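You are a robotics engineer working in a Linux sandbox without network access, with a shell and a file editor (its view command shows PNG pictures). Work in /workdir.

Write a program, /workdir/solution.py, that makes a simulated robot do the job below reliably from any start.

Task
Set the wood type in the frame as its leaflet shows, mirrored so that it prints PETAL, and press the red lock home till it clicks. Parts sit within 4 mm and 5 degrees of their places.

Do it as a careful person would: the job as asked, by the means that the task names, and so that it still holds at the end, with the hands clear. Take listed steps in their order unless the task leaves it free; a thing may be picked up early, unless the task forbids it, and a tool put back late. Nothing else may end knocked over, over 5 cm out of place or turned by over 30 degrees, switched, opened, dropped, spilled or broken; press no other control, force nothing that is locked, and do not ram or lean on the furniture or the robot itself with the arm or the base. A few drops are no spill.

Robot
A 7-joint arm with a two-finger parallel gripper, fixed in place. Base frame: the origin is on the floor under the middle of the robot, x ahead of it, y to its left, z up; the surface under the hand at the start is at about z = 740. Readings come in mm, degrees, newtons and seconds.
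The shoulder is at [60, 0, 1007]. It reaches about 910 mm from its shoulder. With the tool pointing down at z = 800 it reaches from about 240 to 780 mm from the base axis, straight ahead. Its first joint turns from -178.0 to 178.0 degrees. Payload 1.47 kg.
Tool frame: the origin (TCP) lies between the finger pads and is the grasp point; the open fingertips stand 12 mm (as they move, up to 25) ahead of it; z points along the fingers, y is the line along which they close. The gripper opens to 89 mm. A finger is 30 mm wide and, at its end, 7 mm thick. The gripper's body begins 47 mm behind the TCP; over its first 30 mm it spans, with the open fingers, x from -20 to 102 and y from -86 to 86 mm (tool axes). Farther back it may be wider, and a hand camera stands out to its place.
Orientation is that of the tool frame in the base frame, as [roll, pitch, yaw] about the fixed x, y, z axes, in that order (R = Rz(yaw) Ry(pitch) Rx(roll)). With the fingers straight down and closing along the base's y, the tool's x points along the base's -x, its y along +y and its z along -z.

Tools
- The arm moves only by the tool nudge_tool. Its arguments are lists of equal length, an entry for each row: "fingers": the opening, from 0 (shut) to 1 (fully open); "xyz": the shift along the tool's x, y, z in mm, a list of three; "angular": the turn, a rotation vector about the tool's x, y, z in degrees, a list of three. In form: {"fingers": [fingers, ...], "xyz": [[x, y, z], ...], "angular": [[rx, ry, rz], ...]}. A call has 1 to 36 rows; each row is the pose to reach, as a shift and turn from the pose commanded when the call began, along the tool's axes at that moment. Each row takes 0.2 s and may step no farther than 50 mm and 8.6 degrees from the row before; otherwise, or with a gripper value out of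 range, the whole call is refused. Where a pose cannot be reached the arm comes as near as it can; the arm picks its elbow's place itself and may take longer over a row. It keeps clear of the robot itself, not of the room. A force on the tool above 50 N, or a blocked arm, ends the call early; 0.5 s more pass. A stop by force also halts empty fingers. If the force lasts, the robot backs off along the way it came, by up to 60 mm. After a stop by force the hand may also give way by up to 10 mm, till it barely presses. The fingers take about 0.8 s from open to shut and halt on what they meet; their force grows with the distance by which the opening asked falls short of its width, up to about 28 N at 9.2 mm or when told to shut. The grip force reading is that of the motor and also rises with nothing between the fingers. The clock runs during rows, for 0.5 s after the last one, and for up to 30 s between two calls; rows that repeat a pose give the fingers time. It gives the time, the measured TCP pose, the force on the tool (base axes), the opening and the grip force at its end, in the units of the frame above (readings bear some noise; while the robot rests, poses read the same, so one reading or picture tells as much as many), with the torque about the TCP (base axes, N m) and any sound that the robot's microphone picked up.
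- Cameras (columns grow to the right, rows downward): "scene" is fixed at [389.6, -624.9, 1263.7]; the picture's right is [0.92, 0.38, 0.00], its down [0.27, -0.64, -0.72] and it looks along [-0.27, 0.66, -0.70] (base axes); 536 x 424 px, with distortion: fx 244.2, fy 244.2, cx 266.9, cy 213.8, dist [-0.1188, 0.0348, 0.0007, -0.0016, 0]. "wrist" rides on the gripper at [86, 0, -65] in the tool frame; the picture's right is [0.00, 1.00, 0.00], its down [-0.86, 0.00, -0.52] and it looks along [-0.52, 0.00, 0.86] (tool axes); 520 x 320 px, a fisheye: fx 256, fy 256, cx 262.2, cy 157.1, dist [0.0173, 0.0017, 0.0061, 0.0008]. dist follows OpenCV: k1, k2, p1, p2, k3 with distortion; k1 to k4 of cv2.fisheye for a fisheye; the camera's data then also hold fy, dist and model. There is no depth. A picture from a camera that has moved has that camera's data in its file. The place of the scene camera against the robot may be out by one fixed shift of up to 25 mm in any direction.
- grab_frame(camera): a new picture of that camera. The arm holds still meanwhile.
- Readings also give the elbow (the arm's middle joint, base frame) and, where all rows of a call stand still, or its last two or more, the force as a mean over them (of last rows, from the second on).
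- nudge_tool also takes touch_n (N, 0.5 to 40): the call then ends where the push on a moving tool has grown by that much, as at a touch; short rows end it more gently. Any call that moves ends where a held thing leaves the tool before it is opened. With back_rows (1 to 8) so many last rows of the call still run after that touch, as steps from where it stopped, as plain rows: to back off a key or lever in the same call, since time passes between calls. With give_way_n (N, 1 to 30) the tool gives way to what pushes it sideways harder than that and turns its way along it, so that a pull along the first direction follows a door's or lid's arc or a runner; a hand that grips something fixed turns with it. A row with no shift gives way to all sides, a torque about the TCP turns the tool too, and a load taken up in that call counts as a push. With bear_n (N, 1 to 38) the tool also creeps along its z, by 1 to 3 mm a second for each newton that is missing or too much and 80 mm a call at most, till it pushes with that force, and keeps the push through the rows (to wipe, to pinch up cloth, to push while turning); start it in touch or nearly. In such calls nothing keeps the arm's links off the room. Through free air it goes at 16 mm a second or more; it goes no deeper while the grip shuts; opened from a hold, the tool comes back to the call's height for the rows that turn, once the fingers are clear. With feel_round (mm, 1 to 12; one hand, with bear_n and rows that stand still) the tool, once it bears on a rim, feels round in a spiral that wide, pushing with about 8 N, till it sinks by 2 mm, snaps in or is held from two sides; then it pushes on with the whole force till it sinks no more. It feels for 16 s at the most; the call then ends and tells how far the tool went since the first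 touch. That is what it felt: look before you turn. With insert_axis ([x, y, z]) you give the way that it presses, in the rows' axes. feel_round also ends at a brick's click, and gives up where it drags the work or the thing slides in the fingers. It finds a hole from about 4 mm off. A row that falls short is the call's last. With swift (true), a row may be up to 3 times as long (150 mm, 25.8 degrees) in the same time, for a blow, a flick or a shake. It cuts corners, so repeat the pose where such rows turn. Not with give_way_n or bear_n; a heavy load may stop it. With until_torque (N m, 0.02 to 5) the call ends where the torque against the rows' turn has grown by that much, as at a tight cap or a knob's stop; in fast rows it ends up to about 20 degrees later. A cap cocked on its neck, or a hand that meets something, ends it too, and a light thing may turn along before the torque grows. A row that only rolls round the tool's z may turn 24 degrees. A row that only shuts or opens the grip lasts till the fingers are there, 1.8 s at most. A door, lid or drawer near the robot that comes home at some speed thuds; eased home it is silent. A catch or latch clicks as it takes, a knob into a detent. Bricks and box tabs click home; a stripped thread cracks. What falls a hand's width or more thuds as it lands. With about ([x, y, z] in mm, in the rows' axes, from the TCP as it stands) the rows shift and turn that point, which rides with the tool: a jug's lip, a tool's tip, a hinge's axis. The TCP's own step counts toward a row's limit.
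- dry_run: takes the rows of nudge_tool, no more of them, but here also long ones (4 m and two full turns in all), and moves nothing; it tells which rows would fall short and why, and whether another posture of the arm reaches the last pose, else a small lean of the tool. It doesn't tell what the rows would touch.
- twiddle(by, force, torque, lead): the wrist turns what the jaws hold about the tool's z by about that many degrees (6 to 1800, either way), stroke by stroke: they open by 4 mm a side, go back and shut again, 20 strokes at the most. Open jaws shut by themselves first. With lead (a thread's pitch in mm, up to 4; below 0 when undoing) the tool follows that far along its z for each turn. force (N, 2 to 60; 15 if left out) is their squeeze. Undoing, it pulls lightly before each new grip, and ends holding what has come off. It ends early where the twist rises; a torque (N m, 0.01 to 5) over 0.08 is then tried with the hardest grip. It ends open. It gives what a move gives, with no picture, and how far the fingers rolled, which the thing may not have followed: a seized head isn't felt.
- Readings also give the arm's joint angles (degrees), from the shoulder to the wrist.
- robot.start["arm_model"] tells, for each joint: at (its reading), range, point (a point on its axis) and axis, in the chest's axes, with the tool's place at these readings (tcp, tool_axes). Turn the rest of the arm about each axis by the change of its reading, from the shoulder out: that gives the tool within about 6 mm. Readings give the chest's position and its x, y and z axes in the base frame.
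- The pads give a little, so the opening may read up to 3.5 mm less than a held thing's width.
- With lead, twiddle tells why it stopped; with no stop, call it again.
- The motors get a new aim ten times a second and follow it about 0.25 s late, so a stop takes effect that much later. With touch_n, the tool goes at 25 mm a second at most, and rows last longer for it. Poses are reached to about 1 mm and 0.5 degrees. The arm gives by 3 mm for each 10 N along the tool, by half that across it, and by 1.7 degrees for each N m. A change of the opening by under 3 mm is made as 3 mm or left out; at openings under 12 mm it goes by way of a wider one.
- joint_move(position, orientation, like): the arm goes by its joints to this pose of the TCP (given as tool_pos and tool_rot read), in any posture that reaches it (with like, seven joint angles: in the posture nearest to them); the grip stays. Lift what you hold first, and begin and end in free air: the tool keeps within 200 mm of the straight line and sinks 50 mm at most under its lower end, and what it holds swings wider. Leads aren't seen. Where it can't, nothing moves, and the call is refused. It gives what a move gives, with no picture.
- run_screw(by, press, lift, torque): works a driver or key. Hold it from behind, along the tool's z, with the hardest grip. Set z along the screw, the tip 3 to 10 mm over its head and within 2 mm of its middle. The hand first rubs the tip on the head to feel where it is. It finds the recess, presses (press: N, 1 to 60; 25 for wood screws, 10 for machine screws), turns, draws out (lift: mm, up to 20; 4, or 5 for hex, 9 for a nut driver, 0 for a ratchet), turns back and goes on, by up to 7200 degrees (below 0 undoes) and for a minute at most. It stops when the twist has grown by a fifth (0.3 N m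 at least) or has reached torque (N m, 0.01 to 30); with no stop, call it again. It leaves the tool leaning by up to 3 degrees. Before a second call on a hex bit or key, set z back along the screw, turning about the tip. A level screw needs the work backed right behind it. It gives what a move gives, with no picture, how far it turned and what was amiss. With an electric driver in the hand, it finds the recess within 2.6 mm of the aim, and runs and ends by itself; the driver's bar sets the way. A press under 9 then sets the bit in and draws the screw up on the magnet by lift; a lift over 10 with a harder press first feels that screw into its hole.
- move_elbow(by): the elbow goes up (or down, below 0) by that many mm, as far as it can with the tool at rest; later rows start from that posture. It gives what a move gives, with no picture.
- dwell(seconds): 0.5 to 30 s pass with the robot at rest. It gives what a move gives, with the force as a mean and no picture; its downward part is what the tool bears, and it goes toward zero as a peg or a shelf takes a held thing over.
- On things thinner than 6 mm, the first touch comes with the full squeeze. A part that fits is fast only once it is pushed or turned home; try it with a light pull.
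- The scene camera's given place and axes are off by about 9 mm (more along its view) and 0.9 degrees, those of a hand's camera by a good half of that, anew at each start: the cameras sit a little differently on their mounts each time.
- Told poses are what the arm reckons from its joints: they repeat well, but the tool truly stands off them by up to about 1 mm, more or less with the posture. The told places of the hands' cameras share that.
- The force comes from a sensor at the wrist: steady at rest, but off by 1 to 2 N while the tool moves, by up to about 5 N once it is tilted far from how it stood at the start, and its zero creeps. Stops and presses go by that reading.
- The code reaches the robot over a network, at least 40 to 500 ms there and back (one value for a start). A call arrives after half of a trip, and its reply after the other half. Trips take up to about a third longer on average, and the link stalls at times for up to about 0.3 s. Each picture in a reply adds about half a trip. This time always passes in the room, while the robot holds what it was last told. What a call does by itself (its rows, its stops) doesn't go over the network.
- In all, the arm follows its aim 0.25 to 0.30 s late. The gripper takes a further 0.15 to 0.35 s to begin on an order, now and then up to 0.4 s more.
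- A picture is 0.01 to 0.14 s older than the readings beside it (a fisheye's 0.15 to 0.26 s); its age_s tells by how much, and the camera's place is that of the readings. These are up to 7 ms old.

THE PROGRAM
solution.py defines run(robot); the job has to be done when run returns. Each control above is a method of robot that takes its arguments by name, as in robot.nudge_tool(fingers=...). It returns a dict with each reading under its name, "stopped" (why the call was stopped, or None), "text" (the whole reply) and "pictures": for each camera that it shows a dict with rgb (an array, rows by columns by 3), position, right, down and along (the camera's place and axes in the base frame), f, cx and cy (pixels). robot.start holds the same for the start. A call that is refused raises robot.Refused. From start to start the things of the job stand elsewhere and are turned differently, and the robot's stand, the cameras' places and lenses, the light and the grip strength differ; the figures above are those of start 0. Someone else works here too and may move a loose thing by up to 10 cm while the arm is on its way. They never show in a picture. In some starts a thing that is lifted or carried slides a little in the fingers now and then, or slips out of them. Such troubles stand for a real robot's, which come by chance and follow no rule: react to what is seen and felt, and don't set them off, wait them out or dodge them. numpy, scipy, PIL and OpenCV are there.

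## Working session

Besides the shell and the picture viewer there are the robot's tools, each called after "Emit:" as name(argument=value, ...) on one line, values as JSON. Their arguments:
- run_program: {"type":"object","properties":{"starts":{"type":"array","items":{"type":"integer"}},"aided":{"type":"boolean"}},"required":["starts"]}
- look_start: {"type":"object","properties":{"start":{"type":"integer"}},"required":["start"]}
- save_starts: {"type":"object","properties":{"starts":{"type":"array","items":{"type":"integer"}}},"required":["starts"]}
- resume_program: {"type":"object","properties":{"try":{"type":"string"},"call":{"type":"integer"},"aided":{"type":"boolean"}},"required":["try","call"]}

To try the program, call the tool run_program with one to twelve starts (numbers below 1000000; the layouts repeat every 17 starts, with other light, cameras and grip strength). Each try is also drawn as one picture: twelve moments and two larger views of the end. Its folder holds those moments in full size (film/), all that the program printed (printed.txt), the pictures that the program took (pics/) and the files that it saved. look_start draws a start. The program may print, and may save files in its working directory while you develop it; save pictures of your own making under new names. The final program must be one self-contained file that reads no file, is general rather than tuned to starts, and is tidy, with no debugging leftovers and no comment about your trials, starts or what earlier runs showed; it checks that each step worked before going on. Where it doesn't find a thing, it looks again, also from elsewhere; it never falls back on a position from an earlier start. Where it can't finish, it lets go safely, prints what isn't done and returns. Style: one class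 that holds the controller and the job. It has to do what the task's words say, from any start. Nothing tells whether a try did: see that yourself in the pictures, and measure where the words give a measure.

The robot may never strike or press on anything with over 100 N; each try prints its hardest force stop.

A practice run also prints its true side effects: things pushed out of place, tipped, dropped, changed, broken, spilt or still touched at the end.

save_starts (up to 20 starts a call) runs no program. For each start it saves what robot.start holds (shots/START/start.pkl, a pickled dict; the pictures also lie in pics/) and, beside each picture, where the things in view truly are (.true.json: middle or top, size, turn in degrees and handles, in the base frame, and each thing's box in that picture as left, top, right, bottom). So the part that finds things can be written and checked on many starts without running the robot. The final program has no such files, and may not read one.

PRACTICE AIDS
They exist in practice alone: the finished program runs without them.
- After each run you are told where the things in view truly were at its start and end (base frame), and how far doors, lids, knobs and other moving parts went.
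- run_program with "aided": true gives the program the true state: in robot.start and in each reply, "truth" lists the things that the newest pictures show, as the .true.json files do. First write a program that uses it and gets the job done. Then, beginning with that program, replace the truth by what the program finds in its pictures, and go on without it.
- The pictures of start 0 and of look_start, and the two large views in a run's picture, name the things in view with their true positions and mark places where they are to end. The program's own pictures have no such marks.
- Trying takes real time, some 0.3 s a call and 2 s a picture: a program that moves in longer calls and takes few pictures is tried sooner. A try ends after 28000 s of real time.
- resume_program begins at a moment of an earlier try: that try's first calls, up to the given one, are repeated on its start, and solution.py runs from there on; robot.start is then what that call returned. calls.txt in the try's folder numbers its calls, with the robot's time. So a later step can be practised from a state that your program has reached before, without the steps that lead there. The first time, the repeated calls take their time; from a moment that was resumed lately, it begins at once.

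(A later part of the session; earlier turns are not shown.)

```bash
cd /workdir && cat sm2.sh; cat sm.py; ls runs/020_start56; cat runs/020_start56/log.txt | cut -c1-260 | head -220
```

```text
#!/bin/bash
python3 sm.py "$@" | grep -v -E '^[0-9]+ [A-Za-z]+:set dn0\.[2-5]\[[-0-9. ]*\] $' | sed 's/STOP@[0-9]*:short[^ ]* press2 None//; s/ None press/,/g' | cut -c1-210
"""compact summary of a run's log"""
import sys,re,glob
for pat in sys.argv[1:]:
  for run in sorted(glob.glob('/workdir/runs/'+pat+'*')):
    L=open(run+'/log.txt').read().split('\n');print('==',run.split('/')[-1],open(run+'/printed.txt').read().strip()[:150])
    out=[];low={}
    for l in L:
        w=l.split()
        if len(w)<3: continue
        k=w[2];b=re.findall(r'\[.*?\]',l)
        if k=='PLAN': out.append('\n%s %s:%s'%(w[0],w[3],w[4])+(' lean'+l.split('lean')[1].split()[0] if 'lean' in l and l.split('lean')[1].split()[0]!='0' else ''))
        elif k=='down': out.append('dn%s%s'%(w[3],b[0].replace('  ',' ').replace('[ ','[')))
        elif k=='offset': v=b[0].strip('[]').split();out.append('%s(%s,%s,%s)'%(w[3],*v[:3])) if len(sys.argv)>9 or max(abs(float(x)) for x in v[:3])>1.5 else 0
        elif k=='stop': out.append('STOP@%s:%s/%s'%(w[0],'short' if 'short' in l else 'left' if 'held thing' in l else 'block' if 'block' in l else 'f',l.split('[')[0].split()[-2]))
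        elif k in('LOST','gone','REVIEW','REFUSED','route'): out.append('%s@%s %s'%(k,w[0],' '.join(w[3:8])[:40]))
        elif k=='not': out.append('unseen:%s@%s'%(w[4],w[0]))
        elif k=='held' and (float(w[3])<.6 or max(abs(float(x)) for x in b[0].strip('[]').replace('|','').split())>2.5): out.append('held@%s %s%s'%(w[0],w[3],b[0]))
        elif k=='track' and (float(w[3])<.55 or max(abs(float(x)) for x in b[0].strip('[]').replace('|','').split())>1.5): out.append('track@%s %s%s'%(w[0],w[3],b[0]))
        elif k=='refine' and max(abs(float(x)) for x in b[0].strip('[]').replace('|','').split())>1.5: out.append('refine@%s%s'%(w[0],b[0]))
        elif k=='grip' and abs(float(w[4])-float(w[5]))>1: out.append('GRIP@%s %s'%(w[0],w[5]))
        elif k=='calib': out.append('calib %s'%w[3])
        elif k=='press': out.append('press%s %s'%(w[3],l.split(']')[1].strip()))
        elif k=='text' and 'snap' not in l: out.append('@%s %s'%(w[0],b[0][:50]))
        elif k=='END': out.append('\nEND %s calls %s s'%(w[0],w[1]))
    print(' '.join(out))
calls.pkl
calls.txt
film
film.png
fits.pkl
log.txt
map.png
pics
printed.txt
solution.py
 10    16   elbow [-24.6, -19.3, -45.5, 139.6, -16.5, 55.2, -76.7]
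 26    44 leaflet 0.8 [712.0 20.0 742.0 | -0.0 -0.0 -92.0]
 26    44 frame 0.65 [558.0 -28.0 755.0 | 0.0 0.0 130.0]
 35    68   elbow [-65.4, 36.3, 54.0, 115.3, 7.6, 49.3, -106.9]
 41    78 frame 0.62 [566.0 -40.0 755.0 | 0.0 0.0 130.0]
 41    78 mount [ 84.1  -0.  -60.9   0.7   0.4  -0.8]
 41    78 rough 6 0.74 [558.3 -32.4 737.6 | 0.1 0.4 128.7] [-0.2 1.7 -17.7 | 0.3 0.1 -0.5]
 44    87   stop stopped in row 8: the force on the tool chang 6.3 0.3 [-0.1, -0.2, 0.5] 0.0
 45    89 floor 748.851583751206 [-1.6, 0.3, 4.1]
 46    90 calib 0.92 [558.3 -32.2 738.8 | 0.0 0.3 128.1] [1.9 3.5 -17.3 | 0.6 -0.5 0.1]
 46    90 leaflet 0.81 [716.0 20.0 740.9 | -0.0 -0.0 -92.0]
 46    90 seen bar 11 0.69 425 [610.8 -294.2 754.3 | -2.9 -1.3 89.6] up 2+1 tilt 2.9
 46    90 seen fern 11 0.81 424 [517.1 -269.4 756.6 | -0.5 -1.7 82.4] up 2+1 tilt 1.6
 46    90 seen L 11 0.74 359 [643.5 144.6 756.4 | 0.9 0.8 -24.0] up 2+1 tilt 1.2
 46    90 seen A 11 0.85 585 [548.3 280.3 756.4 | 1.2 -2.5 166.5] up 2+1 tilt 1.9
 46    90 seen T 11 0.87 500 [471.5 402.0 750.2 | 0.1 0.1 -19.2] up 2+1 tilt 0.2
 46    90 seen E 11 0.81 447 [488.8 -213.5 756.5 | -0.6 -1.0 -19.1] up 2+1 tilt 1.2
 46    90 seen P 11 0.88 323 [520.5 225.8 756.2 | 0.6 -0.3 -90.3] up 2+1 tilt 0.6
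 46    90 seen tulip 11 0.79 341 [605.4 191.4 756.2 | 0.3 0.4 -90.5] up 2+1 tilt 0.4
 46    90 seen lock 11 0.94 73 [506.5 -477.7 748.6 | -116.1 19.5 113.8] up 0-1 tilt 2.2
 50   111 seen bar 2 0.81 274 [611.0 -293.7 753.1 | -0.6 -0.8 90.2] up 2+1 tilt 0.9
 50   111 PLAN bar put [415.  -85.  746.9] w 14.0 open 28.0 lean 0 q [ -28.1   42.8    0.    87.7   -0.    49.4 -118.3] [-13.5   4.6   0.  150.8  -0.   24.6 -98.3]
 53   119   refine [-0.1 0.2 0.1 | -0.0 -0.1 -0.2]
 55   125   grip bar 14.0 14.1 25.4 [-0.3, -0.1, 0.0]
 65   148 seen bar 2 0.99 402 [415.4 -84.8 746.9 | -0.2 -0.2 84.9] up 2+1 tilt 0.2
 65   148 PLAN bar put [415.  -85.  749.5] w 14.0 open 28.0 lean 0 q [-13.4   3.7   0.  150.7  -0.   25.6 -98.3] [-11.   30.4   0.  111.1  -3.6  75.4 -93.8]
 68   156   refine [0.3 0.2 -0.0 | -0.0 0.3 -0.1]
 70   162   grip bar 14.0 14.1 23.8 [0.0, -0.2, 0.2]
 74   172   stop stopped in row 10: the force on the tool chan 1.6 0.4 [-0.7, -0.7, 1.0] 14.1
 81   187 seen bar 2 0.98 392 [421.2 -85.2 745.9 | 71.2 65.3 65.8] up 1+1 tilt 0.5
 85   198 seen bar 4 0.98 795 [421.2 -85.5 746.0 | 70.9 65.1 65.9] up 1+1 tilt 0.8
 85   198 TEST bar on side
 89   207 seen bar 2 0.98 399 [421.2 -85.6 746.2 | 70.8 65.0 66.0] up 1+1 tilt 0.9
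 93   218 seen bar 4 0.97 792 [421.2 -85.5 746.2 | 71.1 65.3 65.8] up 1+1 tilt 0.6
 93   218 PLAN bar put [415.  -85.  749.6] w 16.0 open 30.0 lean 0 q [-13.3   4.9   0.  149.5  -0.   25.6  81.7] [-32.7  13.4   0.  140.5  48.1  50.4 -57.1]
 97   232   refine [-0.6 0.3 0.0 | -0.0 -0.0 -0.1]
 99   238   grip bar 16.0 16.0 25.0 [-0.9, 0.0, 1.2]
103   250   stop stopped in row 10: the force on the tool chan 1.0 0.1 [-0.6, -0.4, 0.1] 16.0
110   265 seen bar 2 0.96 396 [416.3 -79.5 745.8 | 15.5 118.1 120.6] up 1+1 tilt 1.2
115   280 seen bar 4 0.95 793 [416.3 -79.4 746.0 | 15.3 117.5 121.0] up 1+1 tilt 1.7
115   280 PLAN bar put [415.  -85.  749.6] w 16.0 open 30.0 lean 0 q [-12.5   4.    0.  150.8  -0.   25.2   2.3] [-32.7  13.2   0.  140.8  48.5  50.1 -56.9]
118   291   refine [-0.4 -0.1 -0.1 | -0.0 -0.1 0.1]
120   297   grip bar 16.0 16.0 25.3 [0.2, 0.1, 0.2]
124   307   stop stopped in row 10: the force on the tool chan 1.8 0.3 [-0.1, 0.2, 0.0] 16.0
131   323 seen bar 2 0.92 378 [416.8 -78.0 745.8 | 15.8 117.5 120.5] up 1+1 tilt 1.4
136   338 seen bar 4 0.92 766 [416.9 -78.1 745.8 | 15.7 117.1 120.9] up 1+1 tilt 1.8
136   338 PLAN bar put [415.  -85.  749.6] w 16.0 open 30.0 lean 0 q [-12.3   4.1   0.  150.7  -0.   25.2   3. ] [-32.7  13.    0.  141.2  49.1  49.8 -56.8]
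139   350   refine [-0.6 0.0 -0.3 | -0.0 -0.1 0.3]
141   355   grip bar 16.0 16.0 24.3 [-0.3, 0.0, -0.1]
152   381 seen bar 2 0.98 407 [416.0 -80.2 745.7 | 16.7 117.3 119.7] up 1+1 tilt 1.2
157   396 seen bar 4 0.96 800 [416.1 -80.1 746.0 | 16.7 116.8 120.1] up 1+1 tilt 1.6
157   396 PLAN bar put [415.  -85.  746.1] w 16.0 open 30.0 lean 15 q [-13.   12.5   0.  137.    1.2  45.5   2.3] [-13.8  12.5   0.  137.    1.2  45.5   2.3]
160   407   refine [0.3 -0.1 -0.1 | -0.0 -0.1 0.0]
162   413   grip bar 16.0 16.0 23.9 [-0.2, 0.0, 1.5]
172   434 seen bar 2 0.94 395 [415.6 -85.5 746.4 | 17.4 117.2 118.9] up 1+1 tilt 0.9
177   451 seen bar 4 0.94 787 [415.5 -85.5 746.2 | 17.4 116.6 119.5] up 1+1 tilt 1.4
177   451 PLAN bar put [415.  -85.  749.6] w 16.0 open 30.0 lean 0 q [-13.5   4.    0.  150.7  -0.   25.3   3.5] [-32.7  12.9   0.  141.4  49.5  49.6 -56.7]
180   462   refine [-0.5 -0.1 -0.0 | 0.0 -0.1 0.2]
182   468   grip bar 16.0 16.0 22.2 [-0.3, -0.4, 0.4]
193   494 seen bar 2 0.96 394 [415.8 -80.6 745.9 | 17.7 116.8 119.0] up 1+1 tilt 1.1
198   509 seen bar 4 0.93 774 [415.7 -80.6 745.9 | 17.6 116.4 119.4] up 1+1 tilt 1.5
198   509 PLAN bar put [415.  -85.  746.1] w 16.0 open 30.0 lean 15 q [-13.2  12.5   0.  137.    1.5  45.5   2.9] [-18.6   8.8   0.  143.4  21.4  37.5  41.1]
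201   522   refine [0.4 -0.0 0.2 | -0.0 -0.1 0.0]
203   527   grip bar 16.0 16.0 21.9 [0.0, -0.6, 0.9]
213   550 seen bar 2 0.99 368 [415.4 -85.7 746.8 | 62.7 77.5 78.2] up 1+1 tilt 0.7
217   567   elbow [-49.2, -7.5, 36.2, 149.3, 7.3, 37.0, 129.3]
221   572 seen bar 4 0.93 675 [415.3 -85.7 746.3 | 62.3 76.8 78.6] up 1+1 tilt 1.4
221   572 PLAN bar put [415.  -85.  749.6] w 16.0 open 30.0 lean 0 q [-13.5   4.    0.  150.7  -0.   25.3  64.6] [-32.7  12.6   0.  141.9  50.4  49.  -56.5]
224   582   refine [-0.2 0.4 0.4 | -0.0 -0.0 -0.1]
226   587   grip bar 16.0 16.0 25.5 [-0.2, 0.0, 1.5]
237   614 seen bar 2 0.87 363 [412.5 -94.9 747.0 | -0.2 -0.8 162.0] up 2+1 tilt 0.6
237   614 PLAN bar set w 14.0 open 28.0 lean 0 q [-15.2   6.6   0.  146.8  -0.   26.7   2.8] 
240   622   refine [0.5 0.0 0.0 | -0.0 -0.1 0.0]
242   627   grip bar 14.0 14.1 25.6 [-0.6, -0.1, 1.3]
245   632   end [0.0 0.0 0.0 | 0.0 0.0 0.0]
245   632   held 0.81 106 [-0.3 0.2 0.4 | 0.0 0.2 0.1]
245   632   track 0.78 228 [0.4 0.0 0.4 | -0.0 0.1 0.1]
247   636   end [0.0 -0.0 0.0 | 0.0 -0.0 -0.0]
247   636   held 0.82 106 [-0.2 0.0 0.4 | 0.1 0.2 0.0]
247   636   track 0.75 221 [0.6 -0.3 0.5 | 0.0 0.1 -0.0]
248   640   down 0.3 [ 0.  -5.   0.3] [0.1, -0.3, 0.7]
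249   643   slid [-0.  -0.   0.3] [0.3, 0.1, 0.3]
255   654   track 0.93 731 [-0.3 0.1 0.0 | -0.0 0.1 0.0]
255   654   offset bar [-0.4 -0.3 0.0 | -0.0 -0.0 0.1]
255   654   barshare 0.89
259   663 seen fern 2 0.89 308 [516.8 -269.0 757.0 | 0.1 0.5 83.7] up 2+1 tilt 0.5
259   663 PLAN fern set w 34.0 open 48.0 lean 0 q [ -30.3   25.8    0.   114.5   -0.    39.6 -114. ] 
262   668   refine [0.5 -0.0 0.2 | 0.1 0.0 0.0]
264   674   grip fern 34.0 34.0 25.1 [0.0, 0.2, 0.8]
267   679   held 0.88 159 [-0.3 -0.1 0.1 | 0.2 -0.9 0.1]
267   679   track 0.72 88 [0.0 0.1 0.3 | 0.0 0.0 0.0]
269   682   held 0.89 160 [0.2 0.0 0.1 | 0.1 -0.3 -0.1]
269   682   track 0.7 74 [0.0 -0.0 0.5 | 0.0 0.0 -0.0]
270   687   down 0.4 [4.3 0.2 0.4] [0.6, 0.0, 0.3]
271   690   stop stopped in row 8: the force on the tool chang 0.6 0.3 [-0.2, 0.5, 0.6] 34.0
271   690   slid [0.2 0.6 0.4] [-0.2, 0.5, 0.6]
277   701   track 0.89 454 [0.6 0.2 0.0 | -0.0 0.2 0.1]
277   701   offset bar [-0.2 -0.3 0.0 | 0.0 -0.0 0.1]
277   701   barshare 0.89
277   701   offset fern [-0.4 0.5 0.4 | 0.5 -0.3 -0.3]
281   710 seen L 2 0.88 266 [643.7 144.1 757.2 | 0.2 -0.1 -23.5] up 2+1 tilt 0.2
281   710 PLAN L set w 34.0 open 48.0 lean 0 q [  13.5   38.5    0.    93.2   -0.    48.3 -143. ] 
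285   722   refine [-0.1 -0.0 0.1 | 0.0 -0.0 0.6]
287   727   grip L 34.0 34.0 25.0 [0.3, 0.0, 0.8]
291   738   held 0.8 100 [-0.6 0.1 -0.3 | -0.2 -0.3 0.2]
291   738   track 0.92 219 [0.3 -0.2 -0.3 | 0.0 0.2 -0.2]
293   742   held 0.84 90 [-0.1 0.0 -0.0 | 0.0 0.2 0.2]
293   742   track 0.83 211 [0.0 -0.1 0.3 | 0.0 0.1 0.0]
294   746   down 0.4 [4.4 0.1 0.4] [0.4, -0.3, 1.2]
295   748   slid [-0.1  0.1  0.4] [-0.9, 0.9, 3.6]
301   760   track 0.91 652 [0.1 0.1 -0.2 | -0.0 0.2 0.1]
301   760   offset fern [-0.8 0.4 0.3 | -0.1 0.1 0.1]
301   760   offset L [0.3 0.1 0.4 | -0.3 0.3 -0.6]
305   769 seen A 2 0.94 354 [548.5 280.0 757.1 | -0.7 -0.2 167.1] up 2+1 tilt 0.5
305   769 PLAN A set w 34.0 open 48.0 lean 0 q [ 30.   30.7   0.  106.4  -0.   42.9  42.9] 
308   774   refine [-0.1 -0.2 0.2 | 0.0 0.1 -0.0]
310   779   grip A 34.0 34.0 24.4 [0.1, -0.3, 0.4]
313   785   held 0.85 160 [-0.7 0.2 0.1 | -0.1 0.4 0.4]
313   785   track 0.81 257 [-0.3 0.1 -0.3 | 0.0 0.2 -0.1]
315   789   held 0.86 146 [-0.0 0.0 0.1 | 0.1 -0.2 0.2]
315   789   track 0.81 272 [-0.2 -0.2 0.3 | 0.0 0.2 0.0]
316   794   down 0.4 [4.4 0.3 0.4] [0.2, -0.4, 0.2]
317   796   slid [-0.3  0.2  0.4] [0.1, -0.2, 0.1]
323   807   track 0.89 569 [-0.1 0.1 -0.1 | 0.0 0.2 0.1]
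323   807   offset L [0.3 0.2 0.3 | 0.3 -0.0 -0.1]
323   807   offset A [0.7 -0.5 0.4 | 0.7 0.1 -0.2]
327   818 seen T 2 0.93 299 [471.7 402.4 751.3 | 0.8 -0.0 -18.8] up 2+1 tilt 0.8
327   818 PLAN T set w 34.0 open 48.0 lean 0 q [ 44.   34.1   0.  101.8  -0.   44.1  62.7] 
330   823   refine [-0.1 -0.0 -0.1 | 0.0 -0.1 -0.2]
332   829   grip T 34.0 34.0 23.7 [0.1, -0.1, 1.3]
334   835   stop stopped in row 16: the held thing left the to 177.3 60.4 [-0.1, 0.3, 1.1] 24.3
334   835 LOST T [573.  153.2 829.2] ['stopped in row 16: the held thing left the tool; the commanded pose is now the measured one']
338   844   track 0.9 574 [-0.1 -0.0 -0.3 | 0.0 0.1 -0.1]
338   844   offset A [1.0 -0.6 0.5 | 0.4 -0.2 -0.0]
338   844 REVIEW not in slot T None
342   852 not seen T 2 False
347   868 not seen T 4 True
349   883   elbow [27.1, 34.4, 36.1, 84.8, -21.0, 67.7, -77.5]
365   913   elbow [8.7, -19.7, -46.6, 139.8, -17.4, 55.1, 103.8]
376   931   elbow [17.4, -19.2, 44.6, 139.8, 16.6, 55.4, 76.5]
380   936 not seen T 11 False
380   936 seen T 11 0.67 44 [559.7 -633.0 792.0 | 16.1 -152.4 -37.3] up 2-1 tilt 35.1
384   959   elbow [-33.2, 55.6, -39.6, 53.1, 32.2, 79.9, 122.4]
388   964 not seen T 2 False
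392   979   elbow [-70.8, 58.5, 36.7, 59.2, -32.7, 71.3, -76.3]
400   991 not seen T 6 True
401  1003   elbow [-7.3, -18.0, 37.7, 140.6, 13.6, 54.3, -100.9]
412  1021   elbow [-25.0, -19.0, -45.2, 139.7, -16.1, 55.1, -77.2]
428  1049 not seen T 11 False
428  1049 seen T 11 0.83 353 [509.3 88.9 755.8 | 49.8 92.8 93.9] up 1+1 tilt 0.6
432  1068 seen T 2 0.84 143 [509.4 89.4 756.2 | 48.6 94.0 95.0] up 1+1 tilt 0.5
435  1078   elbow [-34.4, 14.0, 46.1, 129.6, -15.4, 41.8, -123.9]
439  1083 seen T 4 0.84 338 [509.6 89.3 756.0 | 48.8 94.2 94.1] up 1+1 tilt 0.2
447  1105   track 0.71 686 [-1.0 -0.3 -0.0 | 0.1 -0.0 0.1]
447  1105 REVIEW not in slot T None
447  1105 PLAN T put [415.  -85.  755.9] w 24.0 open 38.0 lean 0 q [ 11.2  15.3   0.  131.1  -0.   33.6 -23.8] [-13.5   1.2   0.  150.6  -0.   28.2 -23.8]
450  1115   refine [0.1 0.2 -0.1 | -0.2 0.1 -0.1]
452  1120   grip T 24.0 23.9 25.0 [0.2, -0.2, 0.8]
462  1143 seen T 2 0.94 228 [415.1 -85.3 756.0 | 64.2 76.2 77.3] up 1+1 tilt 0.6
467  1159 seen T 4 0.88 367 [415.1 -85.4 756.0 | 63.9 76.8 77.2] up 1+1 tilt 0.2
467  1159 PLAN T put [415.  -85.  750.5] w 24.0 open 38.0 lean 25 q [ -8.4  18.4   0.  125.4  -9.1  60.3 -12.8] [ -50.2   23.8    0.   143.6   73.7   68.  -166.7]
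470  1171   refine [0.3 -0.1 -0.5 | -0.0 -0.4 0.0]
472  1177   grip T 24.0 23.9 23.5 [0.2, -0.2, 0.8]
482  1203 seen T 2 0.95 299 [414.3 -85.6 750.9 | 0.1 -0.0 140.7] up 2+1 tilt 0.1
482  1203 PLAN T set w 34.0 open 48.0 lean 0 q [-13.2   1.6   0.  151.6  -0.   26.8  26.1] 
485  1210   refine [0.2 -0.0 -0.0 | -0.0 -0.0 0.3]
487  1216   grip T 34.0 34.0 23.6 [0.2, -0.3, 1.3]
490  1220   held 0.85 137 [-0.5 0.1 -0.8 | 0.1 -0.7 -0.2]
490  1220   track 0.97 189 [0.6 0.4 0.1 | 0.0 0.1 -0.1]
492  1224   held 0.87 121 [0.1 0.0 -0.3 | 0.1 0.4 -0.1]
492  1224   track 0.98 190 [0.7 -0.2 0.4 | 0.0 0.2 -0.0]
493  1229   down 0.5 [4.5 0.1 0.5] [0.6, 0.3, 2.3]
494  1232   slid [-0.1  0.2  0.4] [-0.2, 1.0, 3.8]
500  1243   track 0.91 571 [0.9 0.1 -0.1 | 0.0 0.1 0.1]
500  1243   offset A [-0.2 -0.6 0.4 | 0.3 -0.1 0.3]
500  1243   offset T [-0.0 0.2 0.4 | 0.7 0.0 0.3]
504  1252 seen E 2 0.89 340 [488.8 -213.0 756.6 | 0.2 0.3 -18.3] up 2+1 tilt 0.4
504  1252 PLAN E set w 34.0 open 48.0 lean 0 q [-26.3  19.3   0.  125.1  -0.   35.7  -8. ] 
507  1260   refine [-0.3 0.4 0.2 | 0.1 -0.2 -0.0]
509  1266   grip E 34.0 34.0 24.5 [0.3, -0.3, 1.2]
512  1274   held 0.81 139 [0.4 -0.1 -0.1 | 0.1 -1.3 0.0]
512  1274   track 0.67 174 [-0.3 -0.1 -0.0 | 0.0 -0.1 -0.1]
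514  1278   held 0.77 134 [0.1 0.1 0.0 | 0.2 -0.5 0.2]
514  1278   track 0.7 148 [-0.4 -0.0 0.4 | 0.0 -0.0 0.1]
515  1283   down 0.4 [4.6 0.1 0.4] [-0.4, -0.2, 0.9]
516  1285   slid [-0.1  0.2  0.3] [-1.3, 0.9, 1.0]
522  1296   track 0.84 595 [-0.6 0.2 0.1 | 0.0 -0.1 0.0]
522  1296   offset T [0.3 -0.2 0.5 | 0.2 -1.2 -1.0]
522  1296   offset E [0.7 -0.0 0.6 | 0.0 -1.1 -0.1]
526  1305 seen P 2 0.92 301 [520.6 226.0 757.2 | 0.1 -0.6 -89.5] up 2+1 tilt 0.5
526  1305 PLAN P set w 34.0 open 48.0 lean 0 q [ 25.6  23.    0.  119.2  -0.   37.8 -64.9] 
529  1314   refine [-0.0 -0.3 0.1 | 0.0 0.0 -0.5]
531  1319   grip P 34.0 34.0 23.7 [0.3, -0.5, 0.8]
534  1327   held 0.86 137 [-1.0 0.1 -1.7 | -0.0 -1.2 -0.1]
534  1327   track 0.97 106 [-0.4 -0.2 0.2 | 0.0 0.0 0.0]
536  1331   held 0.9 125 [0.2 -0.0 -0.2 | 0.1 0.0 0.1]
536  1331   track 0.98 122 [-0.2 0.1 0.4 | 0.0 0.0 -0.0]
537  1335   stop stopped in row 15: the force on the tool chan 1.1 0.3 [-0.3, -0.2, 0.9] 34.0
537  1335   down 1.2 [ 4.6 -0.4  1.2] [-0.3, -0.2, 0.9]
538  1338   slid [-0.2  0.1  1.5] [-0.9, -0.1, 0.7]
544  1350   track 0.88 503 [0.3 -0.1 -0.2 | 0.0 0.1 0.1]
544  1350   offset E [-0.0 -0.1 0.6 | -0.0 0.5 0.3]
544  1350   offset P [0.4 -0.1 0.6 | 0.3 0.5 0.6]
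548  1358 seen tulip 2 0.91 322 [605.4 191.2 756.9 | 0.3 0.2 -89.4] up 2+1 tilt 0.3
548  1358 PLAN tulip set w 34.0 open 48.0 lean 0 q [ 19.   33.3   0.  102.   -0.   44.6 -71.6] 
551  1367   refine [0.3 -0.0 0.0 | 0.0 -0.2 -0.5]
553  1373   grip tulip 34.0 34.0 23.0 [0.4, 0.0, 1.0]
556  1381   held 0.83 132 [-0.3 0.1 -0.1 | -0.1 0.4 -0.0]
556  1381   track 0.97 91 [0.0 -0.3 0.3 | 0.0 0.0 -0.0]
558  1385   held 0.8 112 [-0.2 0.1 0.2 | 0.0 0.1 -0.0]
558  1385   track 0.96 60 [0.0 0.1 0.4 | 0.0 0.0 -0.0]
559  1390   down 0.3 [4.4 0.  0.3] [0.3, -0.1, 2.0]
560  1392   slid [-0.2  0.2  0.3] [0.0, -0.2, 0.8]
566  1404   track 0.82 439 [-0.1 0.0 -0.2 | 0.1 0.0 -0.0]
566  1404   offset P [0.4 -0.2 0.7 | 0.1 0.4 0.8]
566  1404   offset tulip [0.3 0.1 0.7 | 0.2 0.2 -0.3]
575  1427   track 0.85 928 [0.3 0.2 -0.2 | -0.1 -0.0 0.0]
575  1427   offset bar [0.3 -0.3 0.0 | 0.0 -0.0 0.1]
575  1427   barshare 0.76
575  1427   offset fern [-0.5 0.4 0.5 | 0.1 0.3 0.2]
```

```bash
cd /workdir && cat src/c_job.py | sed -n 1,480p
```

```text
# ---------------------------------------------------------------- the controller

OPEN = 88.0
TRAVEL_HEIGHT, VIEW_HEIGHT, SURVEY_HEIGHT = 48.0, 90.0, 175.0
APPROACH = pose((0, 0, -26))
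# How low the fingers may go over bare table, and where a board's rim may be under them.
BARE_FLOOR, RIM_FLOOR = 0.8, BOARD_RIM + 0.5
AREA = ((230, -640), (920, 640))
BEARINGS = (45, 135, 225, 315)
# Rings of views round the shoulder: radius, the camera's bearing and the azimuths.
SURVEY = ((380, 270, (32, 6, -20, -46, -72)), (610, 90, (-37, -20, -3, 14, 31, 48)))
SECOND_SURVEY = ((610, 270, (54, 37, 20, 3, -14, -31)), (380, 90, (-40, -14, 12, 38, 64)))


class TypeSetter:
    """Drives the arm, keeps track of where things are, and does the job."""

    def __init__(self, robot):
        start = robot.start
        self.robot, self.reading = robot, start
        self.arm = {key: np.array(value) for key, value in start["arm_model"].items()}
        self.chest = pose(start["chest position"])
        self.shoulder = apply(self.chest, self.arm["point"][0])
        self.aim, self.bias = tool_pose(start), np.zeros(6)
        self.mount = inverse(self.aim) @ camera_pose(start["pictures"]["wrist"])
        self.correction, self.table = np.eye(4), 740.0
        self.opening, self.held, self.grip = OPEN, None, None
        self.parts, self.frame, self.leaflet = make_parts(), make_frame(), make_leaflet()
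        self.clutter = SimpleNamespace(pose=None, boxes=[], cloud=None, margin=5.0)
        self.bank = glyph_bank([part for part in self.parts if part.ink is not None])
        self.spots, self.not_bare, self.clicked = [], None, False

    # ------------------------------------------------------------ what the arm can reach

    def forward(self, joints):
        """The tool's pose at these joint angles, and each joint's point and axis."""
        T, points, axes = self.chest, [], []
        for point, axis, turn in zip(self.arm["point"], self.arm["axis"], joints - self.arm["at"]):
            points.append(apply(T, point))
            axes.append(T[:3, :3] @ axis)
            joint = pose(turn=axis * turn)
            T = T @ placed(joint, point - apply(joint, point))
        tool = pose(self.arm["tcp"])
        tool[:3, :3] = self.arm["tool_axes"].T
        return T @ tool, np.array(points), np.array(axes)

    def azimuth(self, point):
        return heading(point - self.shoulder)

    def joints_for(self, tool):
        """The elbow-up posture that reaches a pose with room to spare, or None."""
        azimuth = self.azimuth(tool[:3, 3])
        joints = np.array([azimuth, 20, 0, 90, 0, 70, wrap(azimuth - yaw_of(tool) + 180)])
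        for _ in range(25):
            T, points, axes = self.forward(joints)
            twist = cv2.Rodrigues(tool[:3, :3] @ T[:3, :3].T)[0].ravel()
            error = np.r_[tool[:3, 3] - T[:3, 3], 200 * twist]
            if norm(error) < 1:
                joints[6] = wrap(joints[6])
                low, high = self.arm["range"].T
                inside = (joints > low + 7).all() and (joints < high - 7).all()
                return joints if inside and 42 < joints[3] < 172 and joints[5] > 15 else None
            slopes = np.vstack([np.cross(axes, T[:3, 3] - points).T, 200 * axes.T])
            slopes[:, 2] = 0
            change = slopes.T @ np.linalg.solve(slopes @ slopes.T + 100 * np.eye(6), error)
            joints += np.clip(np.degrees(change), -20, 20)
        return None

    def things(self, *skip):
        """The things whose places are known, but for those to skip and the one in the hand."""
        return [thing for thing in (*self.parts, self.frame, self.leaflet, self.clutter)
                if thing.pose is not None
                and not any(thing is other for other in (*skip, self.held))]

    def blockers(self, *skip):
        return [solid for thing in self.things(*skip) for solid in solids(thing, thing.pose)]

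    def hand(self, tool, opening=None):
        """The boxes that the hand fills at a pose: empty at an opening, or else as it is now."""
        if opening is None and self.held:
            load = solids(self.held, tool @ inverse(self.grip.tool))
            return self.hand(tool, self.grip.span) + load
        return [(tool @ T, half) for T, half in hand_boxes(opening or self.opening)]

    def clearance(self, boxes, things):
        """How far some boxes keep from the things, beyond the things' margins."""
        room = 50.0
        for thing in things:
            cloud = apply(thing.pose, thing.cloud)
            low, high = cloud.min(0), cloud.max(0)
            for T, half in boxes:
                if norm(np.clip(T[:3, 3], low, high) - T[:3, 3]) < norm(half) + 30:
                    room = min(room, box_distance(T, half, cloud).min() - thing.margin)
        return room

    def lifted(self, tool):
        return raised(tool, max(0.0, self.table + TRAVEL_HEIGHT - lowest(self.hand(tool))))

    # ------------------------------------------------------------ moving

    def tool(self):
        """The tool's pose by the last reading, less the bias of the readings."""
        return shifted(tool_pose(self.reading), self.bias)

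    def note(self, reading, goal):
        """Takes in a reply. Returns whether the tool got to its goal undisturbed."""
        self.reading = reading
        tool = self.tool()
        distance, angle = apart(tool, goal)
        arrived = not reading["stopped"] and distance < 4 and angle < 2
        share = min(0.6, 0.2 + apart(self.aim, goal)[0] / 600)
        self.aim = blend(goal, tool, share) if arrived else tool
        self.clicked |= any(word in str(reading.get("heard")) for word in ("click", "snap"))
        if not arrived: dbg("  stop", (reading["stopped"] or "short")[:45], round(distance, 1), round(angle, 1), reading["contact_force"], reading["gripper_width"])  #DBG
        if self.held and reading["gripper_width"] < self.grip.width - 5:
            dbg("LOST", self.held.name, tool[:3, 3], reading["text"].split("chest axes")[-1].split("\n")[1:])  #DBG
            self.held.pose, self.held.spot = tool @ inverse(self.grip.tool), None
            self.held.pose[2, 3] = self.table + self.held.half[2]
            self.held = None
            return False
        return arrived

    def send(self, path, **options):
        rows = [inverse(self.aim) @ T for T in path]
        fingers = float(np.clip((self.opening + 1.1) / 90, 0, 1)) if self.opening else 0.0
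        return self.note(self.robot.nudge_tool(
            fingers=[fingers] * len(rows), xyz=[T[:3, 3].tolist() for T in rows],
            angular=[turn_of(T).tolist() for T in rows], **options), path[-1])

    def move(self, *goals, step=38.0, **options):
        """Goes through the goals in straight lines and comes to rest. False if it was stopped."""
        path = []
        for start, goal in zip((self.aim, *goals), goals):
            distance, angle = apart(start, goal)
            count = int(max(distance / step, angle / 7.8)) + 1
            path += [blend(start, goal, (i + 1) / count) for i in range(count)]
        path += path[-1:] * 2
        while path:
            count = 1
            while count < min(36, len(path)) and apart(self.aim, path[count])[1] < 165:
                count += 1
            if not self.send(path[:count], **options):
                return False
            path = path[count:]
        return True

    def creep(self, *goals, step=2.0):
        """Moves slowly, and stops at a touch."""
        return self.move(*goals, step=step, touch_n=4.0)

    def bear(self, force):
        """Pushes along the fingers with a force, giving way sideways."""
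        self.send([self.aim] * 14, bear_n=force, give_way_n=3)
        dbg("  press", force, self.reading["tool_pos"][2], self.reading["contact_force"], self.reading.get("heard"))  #DBG

    def set_opening(self, opening):
        self.opening = opening
        return self.send([self.aim] * 3)

    def reset_posture(self, tool):
        """Goes by the joints to the elbow-up posture at a pose. False if that fails."""
        angles = Rotation.from_matrix(tool[:3, :3]).as_euler("xyz", degrees=True)
        joints = self.joints_for(tool)
        try:
            return joints is not None and self.note(self.robot.joint_move(
                position=tool[:3, 3].tolist(), orientation=angles.tolist(),
                like=joints.tolist()), tool)
        except self.robot.Refused:
            return False

    def sweep(self, start, goal):
        """The poses on a way by the joints from one pose to another, at travelling height."""
        first, last = self.joints_for(start), self.joints_for(goal)
        if last is None:
            return None
        if first is None:
            first = np.array(self.reading["joint angles"])
        fine = [self.forward(first + share * (last - first))[0] for share in np.linspace(0, 1, 120)]
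        heights = np.linspace(start[2, 3], goal[2, 3], len(fine))
        path = [start]
        for T, height in zip(fine, heights):
            T[2, 3] = height
            distance, angle = apart(path[-1], self.lifted(T))
            if distance > 29 or angle > 5.8:
                path.append(self.lifted(T))
        return path[1:] + [goal]

    def drawn_in(self, tool):
        """A pose nearer to the robot and higher, from which the hand can turn freely."""
        azimuth = self.azimuth(tool[:3, 3])
        bearing = np.clip((yaw_of(tool) - azimuth) % 360, 25, 335)
        return self.polar(min(470, norm((tool[:3, 3] - self.shoulder)[:2])), azimuth, bearing, 160)

    def polar(self, radius, azimuth, bearing, height):
        x, y, _ = self.shoulder + apply(pose(turn=(0, 0, azimuth)), (radius, 0, 0))
        return placed(facing(azimuth + bearing), (x, y, self.table + height))

    def travel(self, goal):
        """Rises, and goes round the tall things to a pose, or above it if it lies low."""
        start, goal = self.lifted(self.aim), self.lifted(goal)
        tall = [thing for thing in (self.leaflet, self.clutter) if thing.pose is not None]
        near, far, routes = self.drawn_in(start), self.drawn_in(goal), []
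        for stops in ((), (near,), (far,), (near, far)):
            legs = [self.sweep(a, b) for a, b in zip((start, *stops), (*stops, goal))]
            if all(legs):
                path = [T for leg in legs for T in leg]
                routes.append((min(self.clearance(self.hand(T), tall) for T in path), path))
                if routes[-1][0] > 0:
                    break
        room, path = max(routes, key=lambda route: route[0], default=(-np.inf, None))
        if room <= 0: dbg("  route room", room)  #DBG
        if room < -8:
            return False
        return self.straighten() and self.move(start, *path) and self.straighten()

    def straighten(self):
        """Brings the elbow back up if it has wandered aside. False if the arm was stopped."""
        here, held = self.lifted(self.aim), self.held
        above = raised(here, 45)
        if abs(self.reading["joint angles"][2]) < 35 or self.joints_for(above) is None:
            return True
        dbg("  elbow", self.reading["joint angles"])  #DBG
        if not self.move(here, above):
            return False
        self.reset_posture(above)
        return self.held is held and self.move(here)

    # ------------------------------------------------------------ looking

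    def look(self):
        picture = self.robot.grab_frame(camera="wrist")["pictures"]["wrist"]
        camera = camera_pose(picture)
        tool, read = camera @ inverse(self.mount), self.tool()
        change = 0.2 * np.r_[tool[:3, 3] - read[:3, 3], turn_of(tool @ inverse(read))]
        self.bias, self.aim = self.bias + change, shifted(self.aim, change)
        view = make_view(picture, camera @ self.correction, tool, self.reading["gripper_width"])
        return altered(view, read=tool_pose(self.reading))

    def viewpoint(self, point, bearing, lean=0.0):
        """A free pose from which the camera shows a point, or None."""
        radius, azimuth = norm((point - self.shoulder)[:2]), self.azimuth(point)
        sheet = solids(self.leaflet, self.leaflet.pose, 5.0)
        for rise, back in product((0, 70), (0, 40, -50, 80, -100, 120, 160)):
            tool = self.polar(radius - back, azimuth, bearing, VIEW_HEIGHT + rise)
            tool = self.lifted(tool @ pose(turn=(0, -lean, 0)))
            camera = tool @ self.mount
            x, y, z = apply(inverse(camera), point)
            if (abs(x) < 1.2 * z and -0.55 * z < y < 0.4 * z
                    and not hidden(camera[:3, 3], point[None], sheet)[0]
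                    and self.clearance(self.hand(tool), self.things()) > 3
                    and self.joints_for(tool) is not None):
                return tool
        return None

    def look_around(self, point):
        """Yields views of a point from one side after the other."""
        self.opening = self.opening if self.held else OPEN
        tools = [self.viewpoint(point, bearing) for bearing in BEARINGS]
        if sum(tool is not None for tool in tools) < 3:
            tools += [self.viewpoint(point, bearing) for bearing in (90, 270, 20, 340)]
        tools = [tool for tool in tools if tool is not None]
        while tools:
            roll = self.reading["joint angles"][6]
            tools.sort(key=lambda tool: abs(self.joints_for(tool)[6] - roll))
            if self.travel(tools.pop(0)):
                yield self.look()

    def survey(self, rings):
        self.opening = self.opening if self.held else OPEN
        return [self.look() for radius, bearing, azimuths in rings for azimuth in azimuths
                if self.travel(self.polar(radius, azimuth, bearing, SURVEY_HEIGHT))]

    # ------------------------------------------------------------ finding the fixed things

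    def find_leaflet(self, views):
        points = grid((300, -560), (980, 560), self.table + 2, 4)
        channels = [mosaic(views, points)[0] @ YELLOWNESS]
        score, T = match_pattern(channels, points, 4, leaflet_pattern, 260, range(-130, -49, 2))[0]
        self.leaflet.pose = T
        dbg("leaflet", round(score, 2), T)  #DBG
        return score > 0.6

    def find_frame(self, views):
        """Seeks the frame anywhere in the views; its red mark tells its ends apart."""
        points = grid(*AREA, self.table + 15, 4)
        sheet = solids(self.leaflet, self.leaflet.pose)
        colours = mosaic(views, points, sheet)[0]
        score, T = match_pattern([colours @ BRIGHTNESS, colours @ YELLOWNESS], points, 4,
                                 frame_pattern, 144, range(0, 180, 5))[0]
        dbg("frame", round(score, 2), T)  #DBG
        if score < 0.4:
            return False
        mark = grid(np.subtract(LOCK_MARK, 10), np.add(LOCK_MARK, 10), -3, 2)
        T = max((T, T @ HALF_TURNS[1]),
                key=lambda T: (mosaic(views, apply(T, mark), sheet)[0] @ REDNESS).mean())
        T[2, 3] = self.table
        views = nearest_views(views, raised(T, 20), sheet)
        result = fit(self.frame, T, views, (10, 10, 0.5, 0.1, 0.1, 5), sheet, 12, outline=True)
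        self.place_frame(result.pose)
        return True

    def place_frame(self, T):
        """Notes the frame's pose; the parts in it go along."""
        for part in self.parts:
            if part.is_set:
                part.pose = T @ inverse(self.frame.pose) @ part.pose
        self.frame.pose = T

    def track_frame(self, views):
        """Refines the frame's pose. False if it isn't where it was.

        One view tells little about where the frame lies lengthwise, and leaves that as it is.
        """
        guess = levelled(placed(self.frame.pose, (*self.frame.pose[:2, 3], self.table)))
        blockers, sigma = self.blockers(self.frame), (4, 4, 0.4, 0.1, 0.1, 2)
        if self.held:
            blockers += solids(self.held, views[-1].tool @ inverse(self.grip.tool), 1.5)
        rough = fit(self.frame, guess, views, sigma, blockers, 12, outline=True).pose
        near = fit(self.frame, guess, views, (0.5, 0.5, 0.4, 0.1, 0.1, 0.4), blockers, 3)
        far = fit(self.frame, rough, views, sigma, blockers, 3)
        result = far if far.share > near.share + 0.05 else near
        change = inverse(guess) @ result.pose
        dbg("  track", round(result.share, 2), round(result.found), change)  #DBG
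        if result.share < (0.42 if result is near else 0.5) or result.found < 25:
            return False
        if len(views) == 1:
            if abs(change[0, 3]) > 4 or abs(change[1, 3]) > 3:
                return False
            change[0, 3] = 0
        self.place_frame(guess @ change)
        return True

    def locate_frame(self):
        """Finds the frame again, near its last place or else anywhere."""
        for attempt in range(3):
            views = list(islice(self.look_around(raised(self.frame.pose, 15)[:3, 3]), 2))
            if self.track_frame(views) or self.find_frame(views) and self.track_frame(views):
                return
            self.find_frame(self.survey(SECOND_SURVEY if attempt else SURVEY))
        raise RuntimeError("the frame can't be found")

    def feel_floor(self, frame):
        """Touches the frame's floor with the shut fingers. Returns the floor's height, or None."""
        self.opening = 0.0
        middle = frame[:3, 3] + FLOOR * UP
        tool = placed(facing(self.azimuth(middle) + 300), middle + finger_reach(0) * UP)
        height = None
        if self.travel(tool) and self.creep(raised(tool, 6), step=5.0):
            if not self.creep(raised(tool, -5), step=1.0):
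                self.move(raised(self.aim, -1.8))
                height = self.tool()[2, 3] - finger_reach(0)
                dbg("floor", height, self.reading["contact_force"])  #DBG
        self.move(raised(tool, 30))
        return height

    def fit_mount(self, views):
        """Tells the camera's given place on the hand from the bias of the tool's readings."""
        rows = [np.c_[view.read[:3, :3], np.eye(3)] for view in views] + [np.eye(6)[3:] / 5]
        gaps = [(view.camera - view.read)[:3, 3] for view in views] + [np.zeros(3)]
        solution = np.linalg.lstsq(np.vstack(rows), np.concatenate(gaps), rcond=None)[0]
        self.mount[:3, 3], self.bias[:3] = solution[:3], solution[3:]
        self.aim = self.tool()
        dbg("mount", solution)  #DBG

    def calibrate(self):
        """Fits the camera's true place on the hand, and the table's height, on the frame."""
        middle, views = raised(self.frame.pose, 15)[:3, 3], []
        self.opening, self.correction = OPEN, np.eye(4)
        for bearing, lean in ((35, 0), (90, -35), (145, 0), (215, 0), (270, -35), (325, 0)):
            tool = self.viewpoint(middle, bearing, lean)
            if tool is not None and self.travel(tool):
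                views.append(self.look())
        if len(views) < 4 or not self.find_frame(views):
            return False
        self.fit_mount(views)
        blockers, T = self.blockers(self.frame), self.frame.pose
        result = fit(self.frame, T, views, (10, 10, 5, 0.2, 0.2, 3), blockers, 20,
                     mount=True, outline=True)
        dbg("rough", len(views), round(result.share, 2), result.pose, result.correction)  #DBG
        if result.share < 0.45 or norm(result.pose[:2, 3] - middle[:2]) > 30:
            return False
        floor = self.feel_floor(result.pose)
        if floor is None:
            return False
        self.table = floor - FLOOR
        result.pose[2, 3] = self.table
        for radius, outline in ((8, True), (3, False)):
            self.correction = self.correction @ result.correction
            views = [altered(view, camera=view.camera @ result.correction) for view in views]
            result = fit(self.frame, result.pose, views, (5, 5, 0.01, 0.2, 0.2, 2), blockers,
                         radius, mount=True, outline=outline)
        self.correction, self.frame.pose = self.correction @ result.correction, result.pose
        dbg("calib", round(result.share, 2), result.pose, self.correction)  #DBG
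        return result.share > 0.55

    def map_table(self, views):
        """Notes cloth that lies about as an obstacle, and spots of bare table to work on."""
        points = grid(*AREA, self.table + 10, 5)
        known = solids(self.leaflet, self.leaflet.pose, 15) + solids(self.frame, self.frame.pose, 8)
        colours, seen = mosaic(views, points, known)
        warmth, red, light = (blurred(colours @ mix, 0.8) - np.median(colours[seen] @ mix)
                              for mix in (WARMTH, REDNESS, BRIGHTNESS))

        cloth = np.uint8(seen & (warmth < -0.13) & (red < 0.03) & (light < 0.1))
        cloth = cv2.morphologyEx(cloth, cv2.MORPH_OPEN, disc(5))
        inside = 5 * cv2.distanceTransform(cloth | np.uint8(~seen), cv2.DIST_L2, 3)
        if cloth.any():
            tops = points + np.minimum(15 + 1.3 * inside, 105)[..., None] * UP
            self.clutter.pose, self.clutter.cloud = np.eye(4), tops[cloth > 0][::2]

        plain = seen & (np.abs(warmth) < 0.11) & (np.abs(red) < 0.13)
        plain &= cv2.morphologyEx(light, cv2.MORPH_GRADIENT, disc(3)) < 0.2
        regions = cv2.connectedComponents(cv2.erode(np.uint8(plain), disc(3)), connectivity=4)[1]
        bare = regions == np.bincount(regions[regions > 0], minlength=2).argmax()
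        room = 5 * cv2.distanceTransform(np.uint8(bare), cv2.DIST_L2, 3)
        radius = norm((points - self.shoulder)[..., :2])
        merit = np.minimum(room, 90) - 0.06 * norm(points - self.frame.pose[:3, 3])
        merit += 0.2 * np.minimum(points[..., 0] - points[bare][:, 0].min(), 200)
        merit[(room < 40) | (radius < 340) | (radius > 620)] = -np.inf
        self.spots = []
        while len(self.spots) < 14 and np.isfinite(merit.max()):
            at = np.unravel_index(merit.argmax(), merit.shape)
            self.spots.append(points[at] - 10 * UP)
            merit[norm(points - points[at]) < 60] = -np.inf
        self.not_bare = cKDTree(points[~bare][:, :2])
        dbg_map(self, colours, bare, cloth, points)  #DBG

    # ------------------------------------------------------------ finding the parts

    def guesses(self, part, views, area, thorough):
        """Poses at which the views hint that a part may lie, the likeliest first."""
        fixed, guesses = solids(self.leaflet, self.leaflet.pose, 5.0), []
        if part.name == "bar":
            points = grid(*area, self.table + 16, 3)
            colours = mosaic(views, points, fixed)[0]
            for _, T in match_pattern([colours @ REDNESS, colours @ WARMTH], points, 3,
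                                      bar_pattern, 111, range(0, 180, 3)):
                guesses += [raised(T, dz) @ pose(turn=(roll, 0, 0))
                            for dz in (-8, -2, 6) for roll in (0, 90)]
            return guesses
        if part.ink is not None:
            for view in views:
                if view.glyphs is None:
                    view.glyphs = find_glyphs(view, self.bank, self.table + 28, fixed)
            hits = [(score, view.camera[:3, 3], T) for view in views
                    for score, name, T in view.glyphs if name == part.name]
            for _, eye, T in sorted(hits, key=lambda hit: -hit[0])[:3]:
                sight = (eye - T[:3, 3]) / (eye[2] - T[2, 3])
                guesses += [pose(rise * sight + (part.half[2] - INK_HEIGHT) * UP) @ T
                            for rise in ((-4, 2, 8, 14, 21, 28) if thorough else (-2, 5))]
        if thorough or part.ink is None:
            others = [(other.pose, other.half + 2) for other in self.parts
                      if other is not part and other.pose is not None]
            painted = [painted_out(view, others) for view in views]
            for strength, middle in find_patches(painted, part.tint, *area, self.table, fixed):
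                near = nearest_views(views, pose(middle), fixed)
                if near and strength > (0.25 if part.ink is None else 0.04):
                    fits = [fit(part, T, near, (10, 10, 10, 15, 15, 15), others, 16, outline=True)
                            for T in box_poses(part, middle, near)]
                    fits.sort(key=lambda result: -result.share)
                    guesses += [result.pose @ flip for result in fits[:3]
                                for flip in HALF_TURNS[::len(part.flips)]]
        return guesses

    def rivals(self, part, T):
        """The other parts that are thought to lie where pose T puts this one."""
        return [other for other in self.parts
                if other is not part and other.pose is not None and apart(other.pose, T)[0] < 14]

    def examine(self, part, guess, views, sigma=(5, 5, 5, 12, 12, 12), radius=6):
        """Fits a part near a guess. Returns the fit if the part's edges are there, else None."""
        views = nearest_views(views, guess, solids(self.leaflet, self.leaflet.pose))
        blockers = self.blockers(part, *self.rivals(part, guess))
        result = fit(part, guess, views, sigma, blockers, radius)
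        result.views, result.blockers = views, blockers
        bottom = lowest(solids(part, result.pose)) - self.table
        dbg_fit(self, part, result, None, views)  #DBG
        return result if result.share > 0.47 and result.found > 15 and -4 < bottom < 40 else None

    def is_genuine(self, part, result):
```

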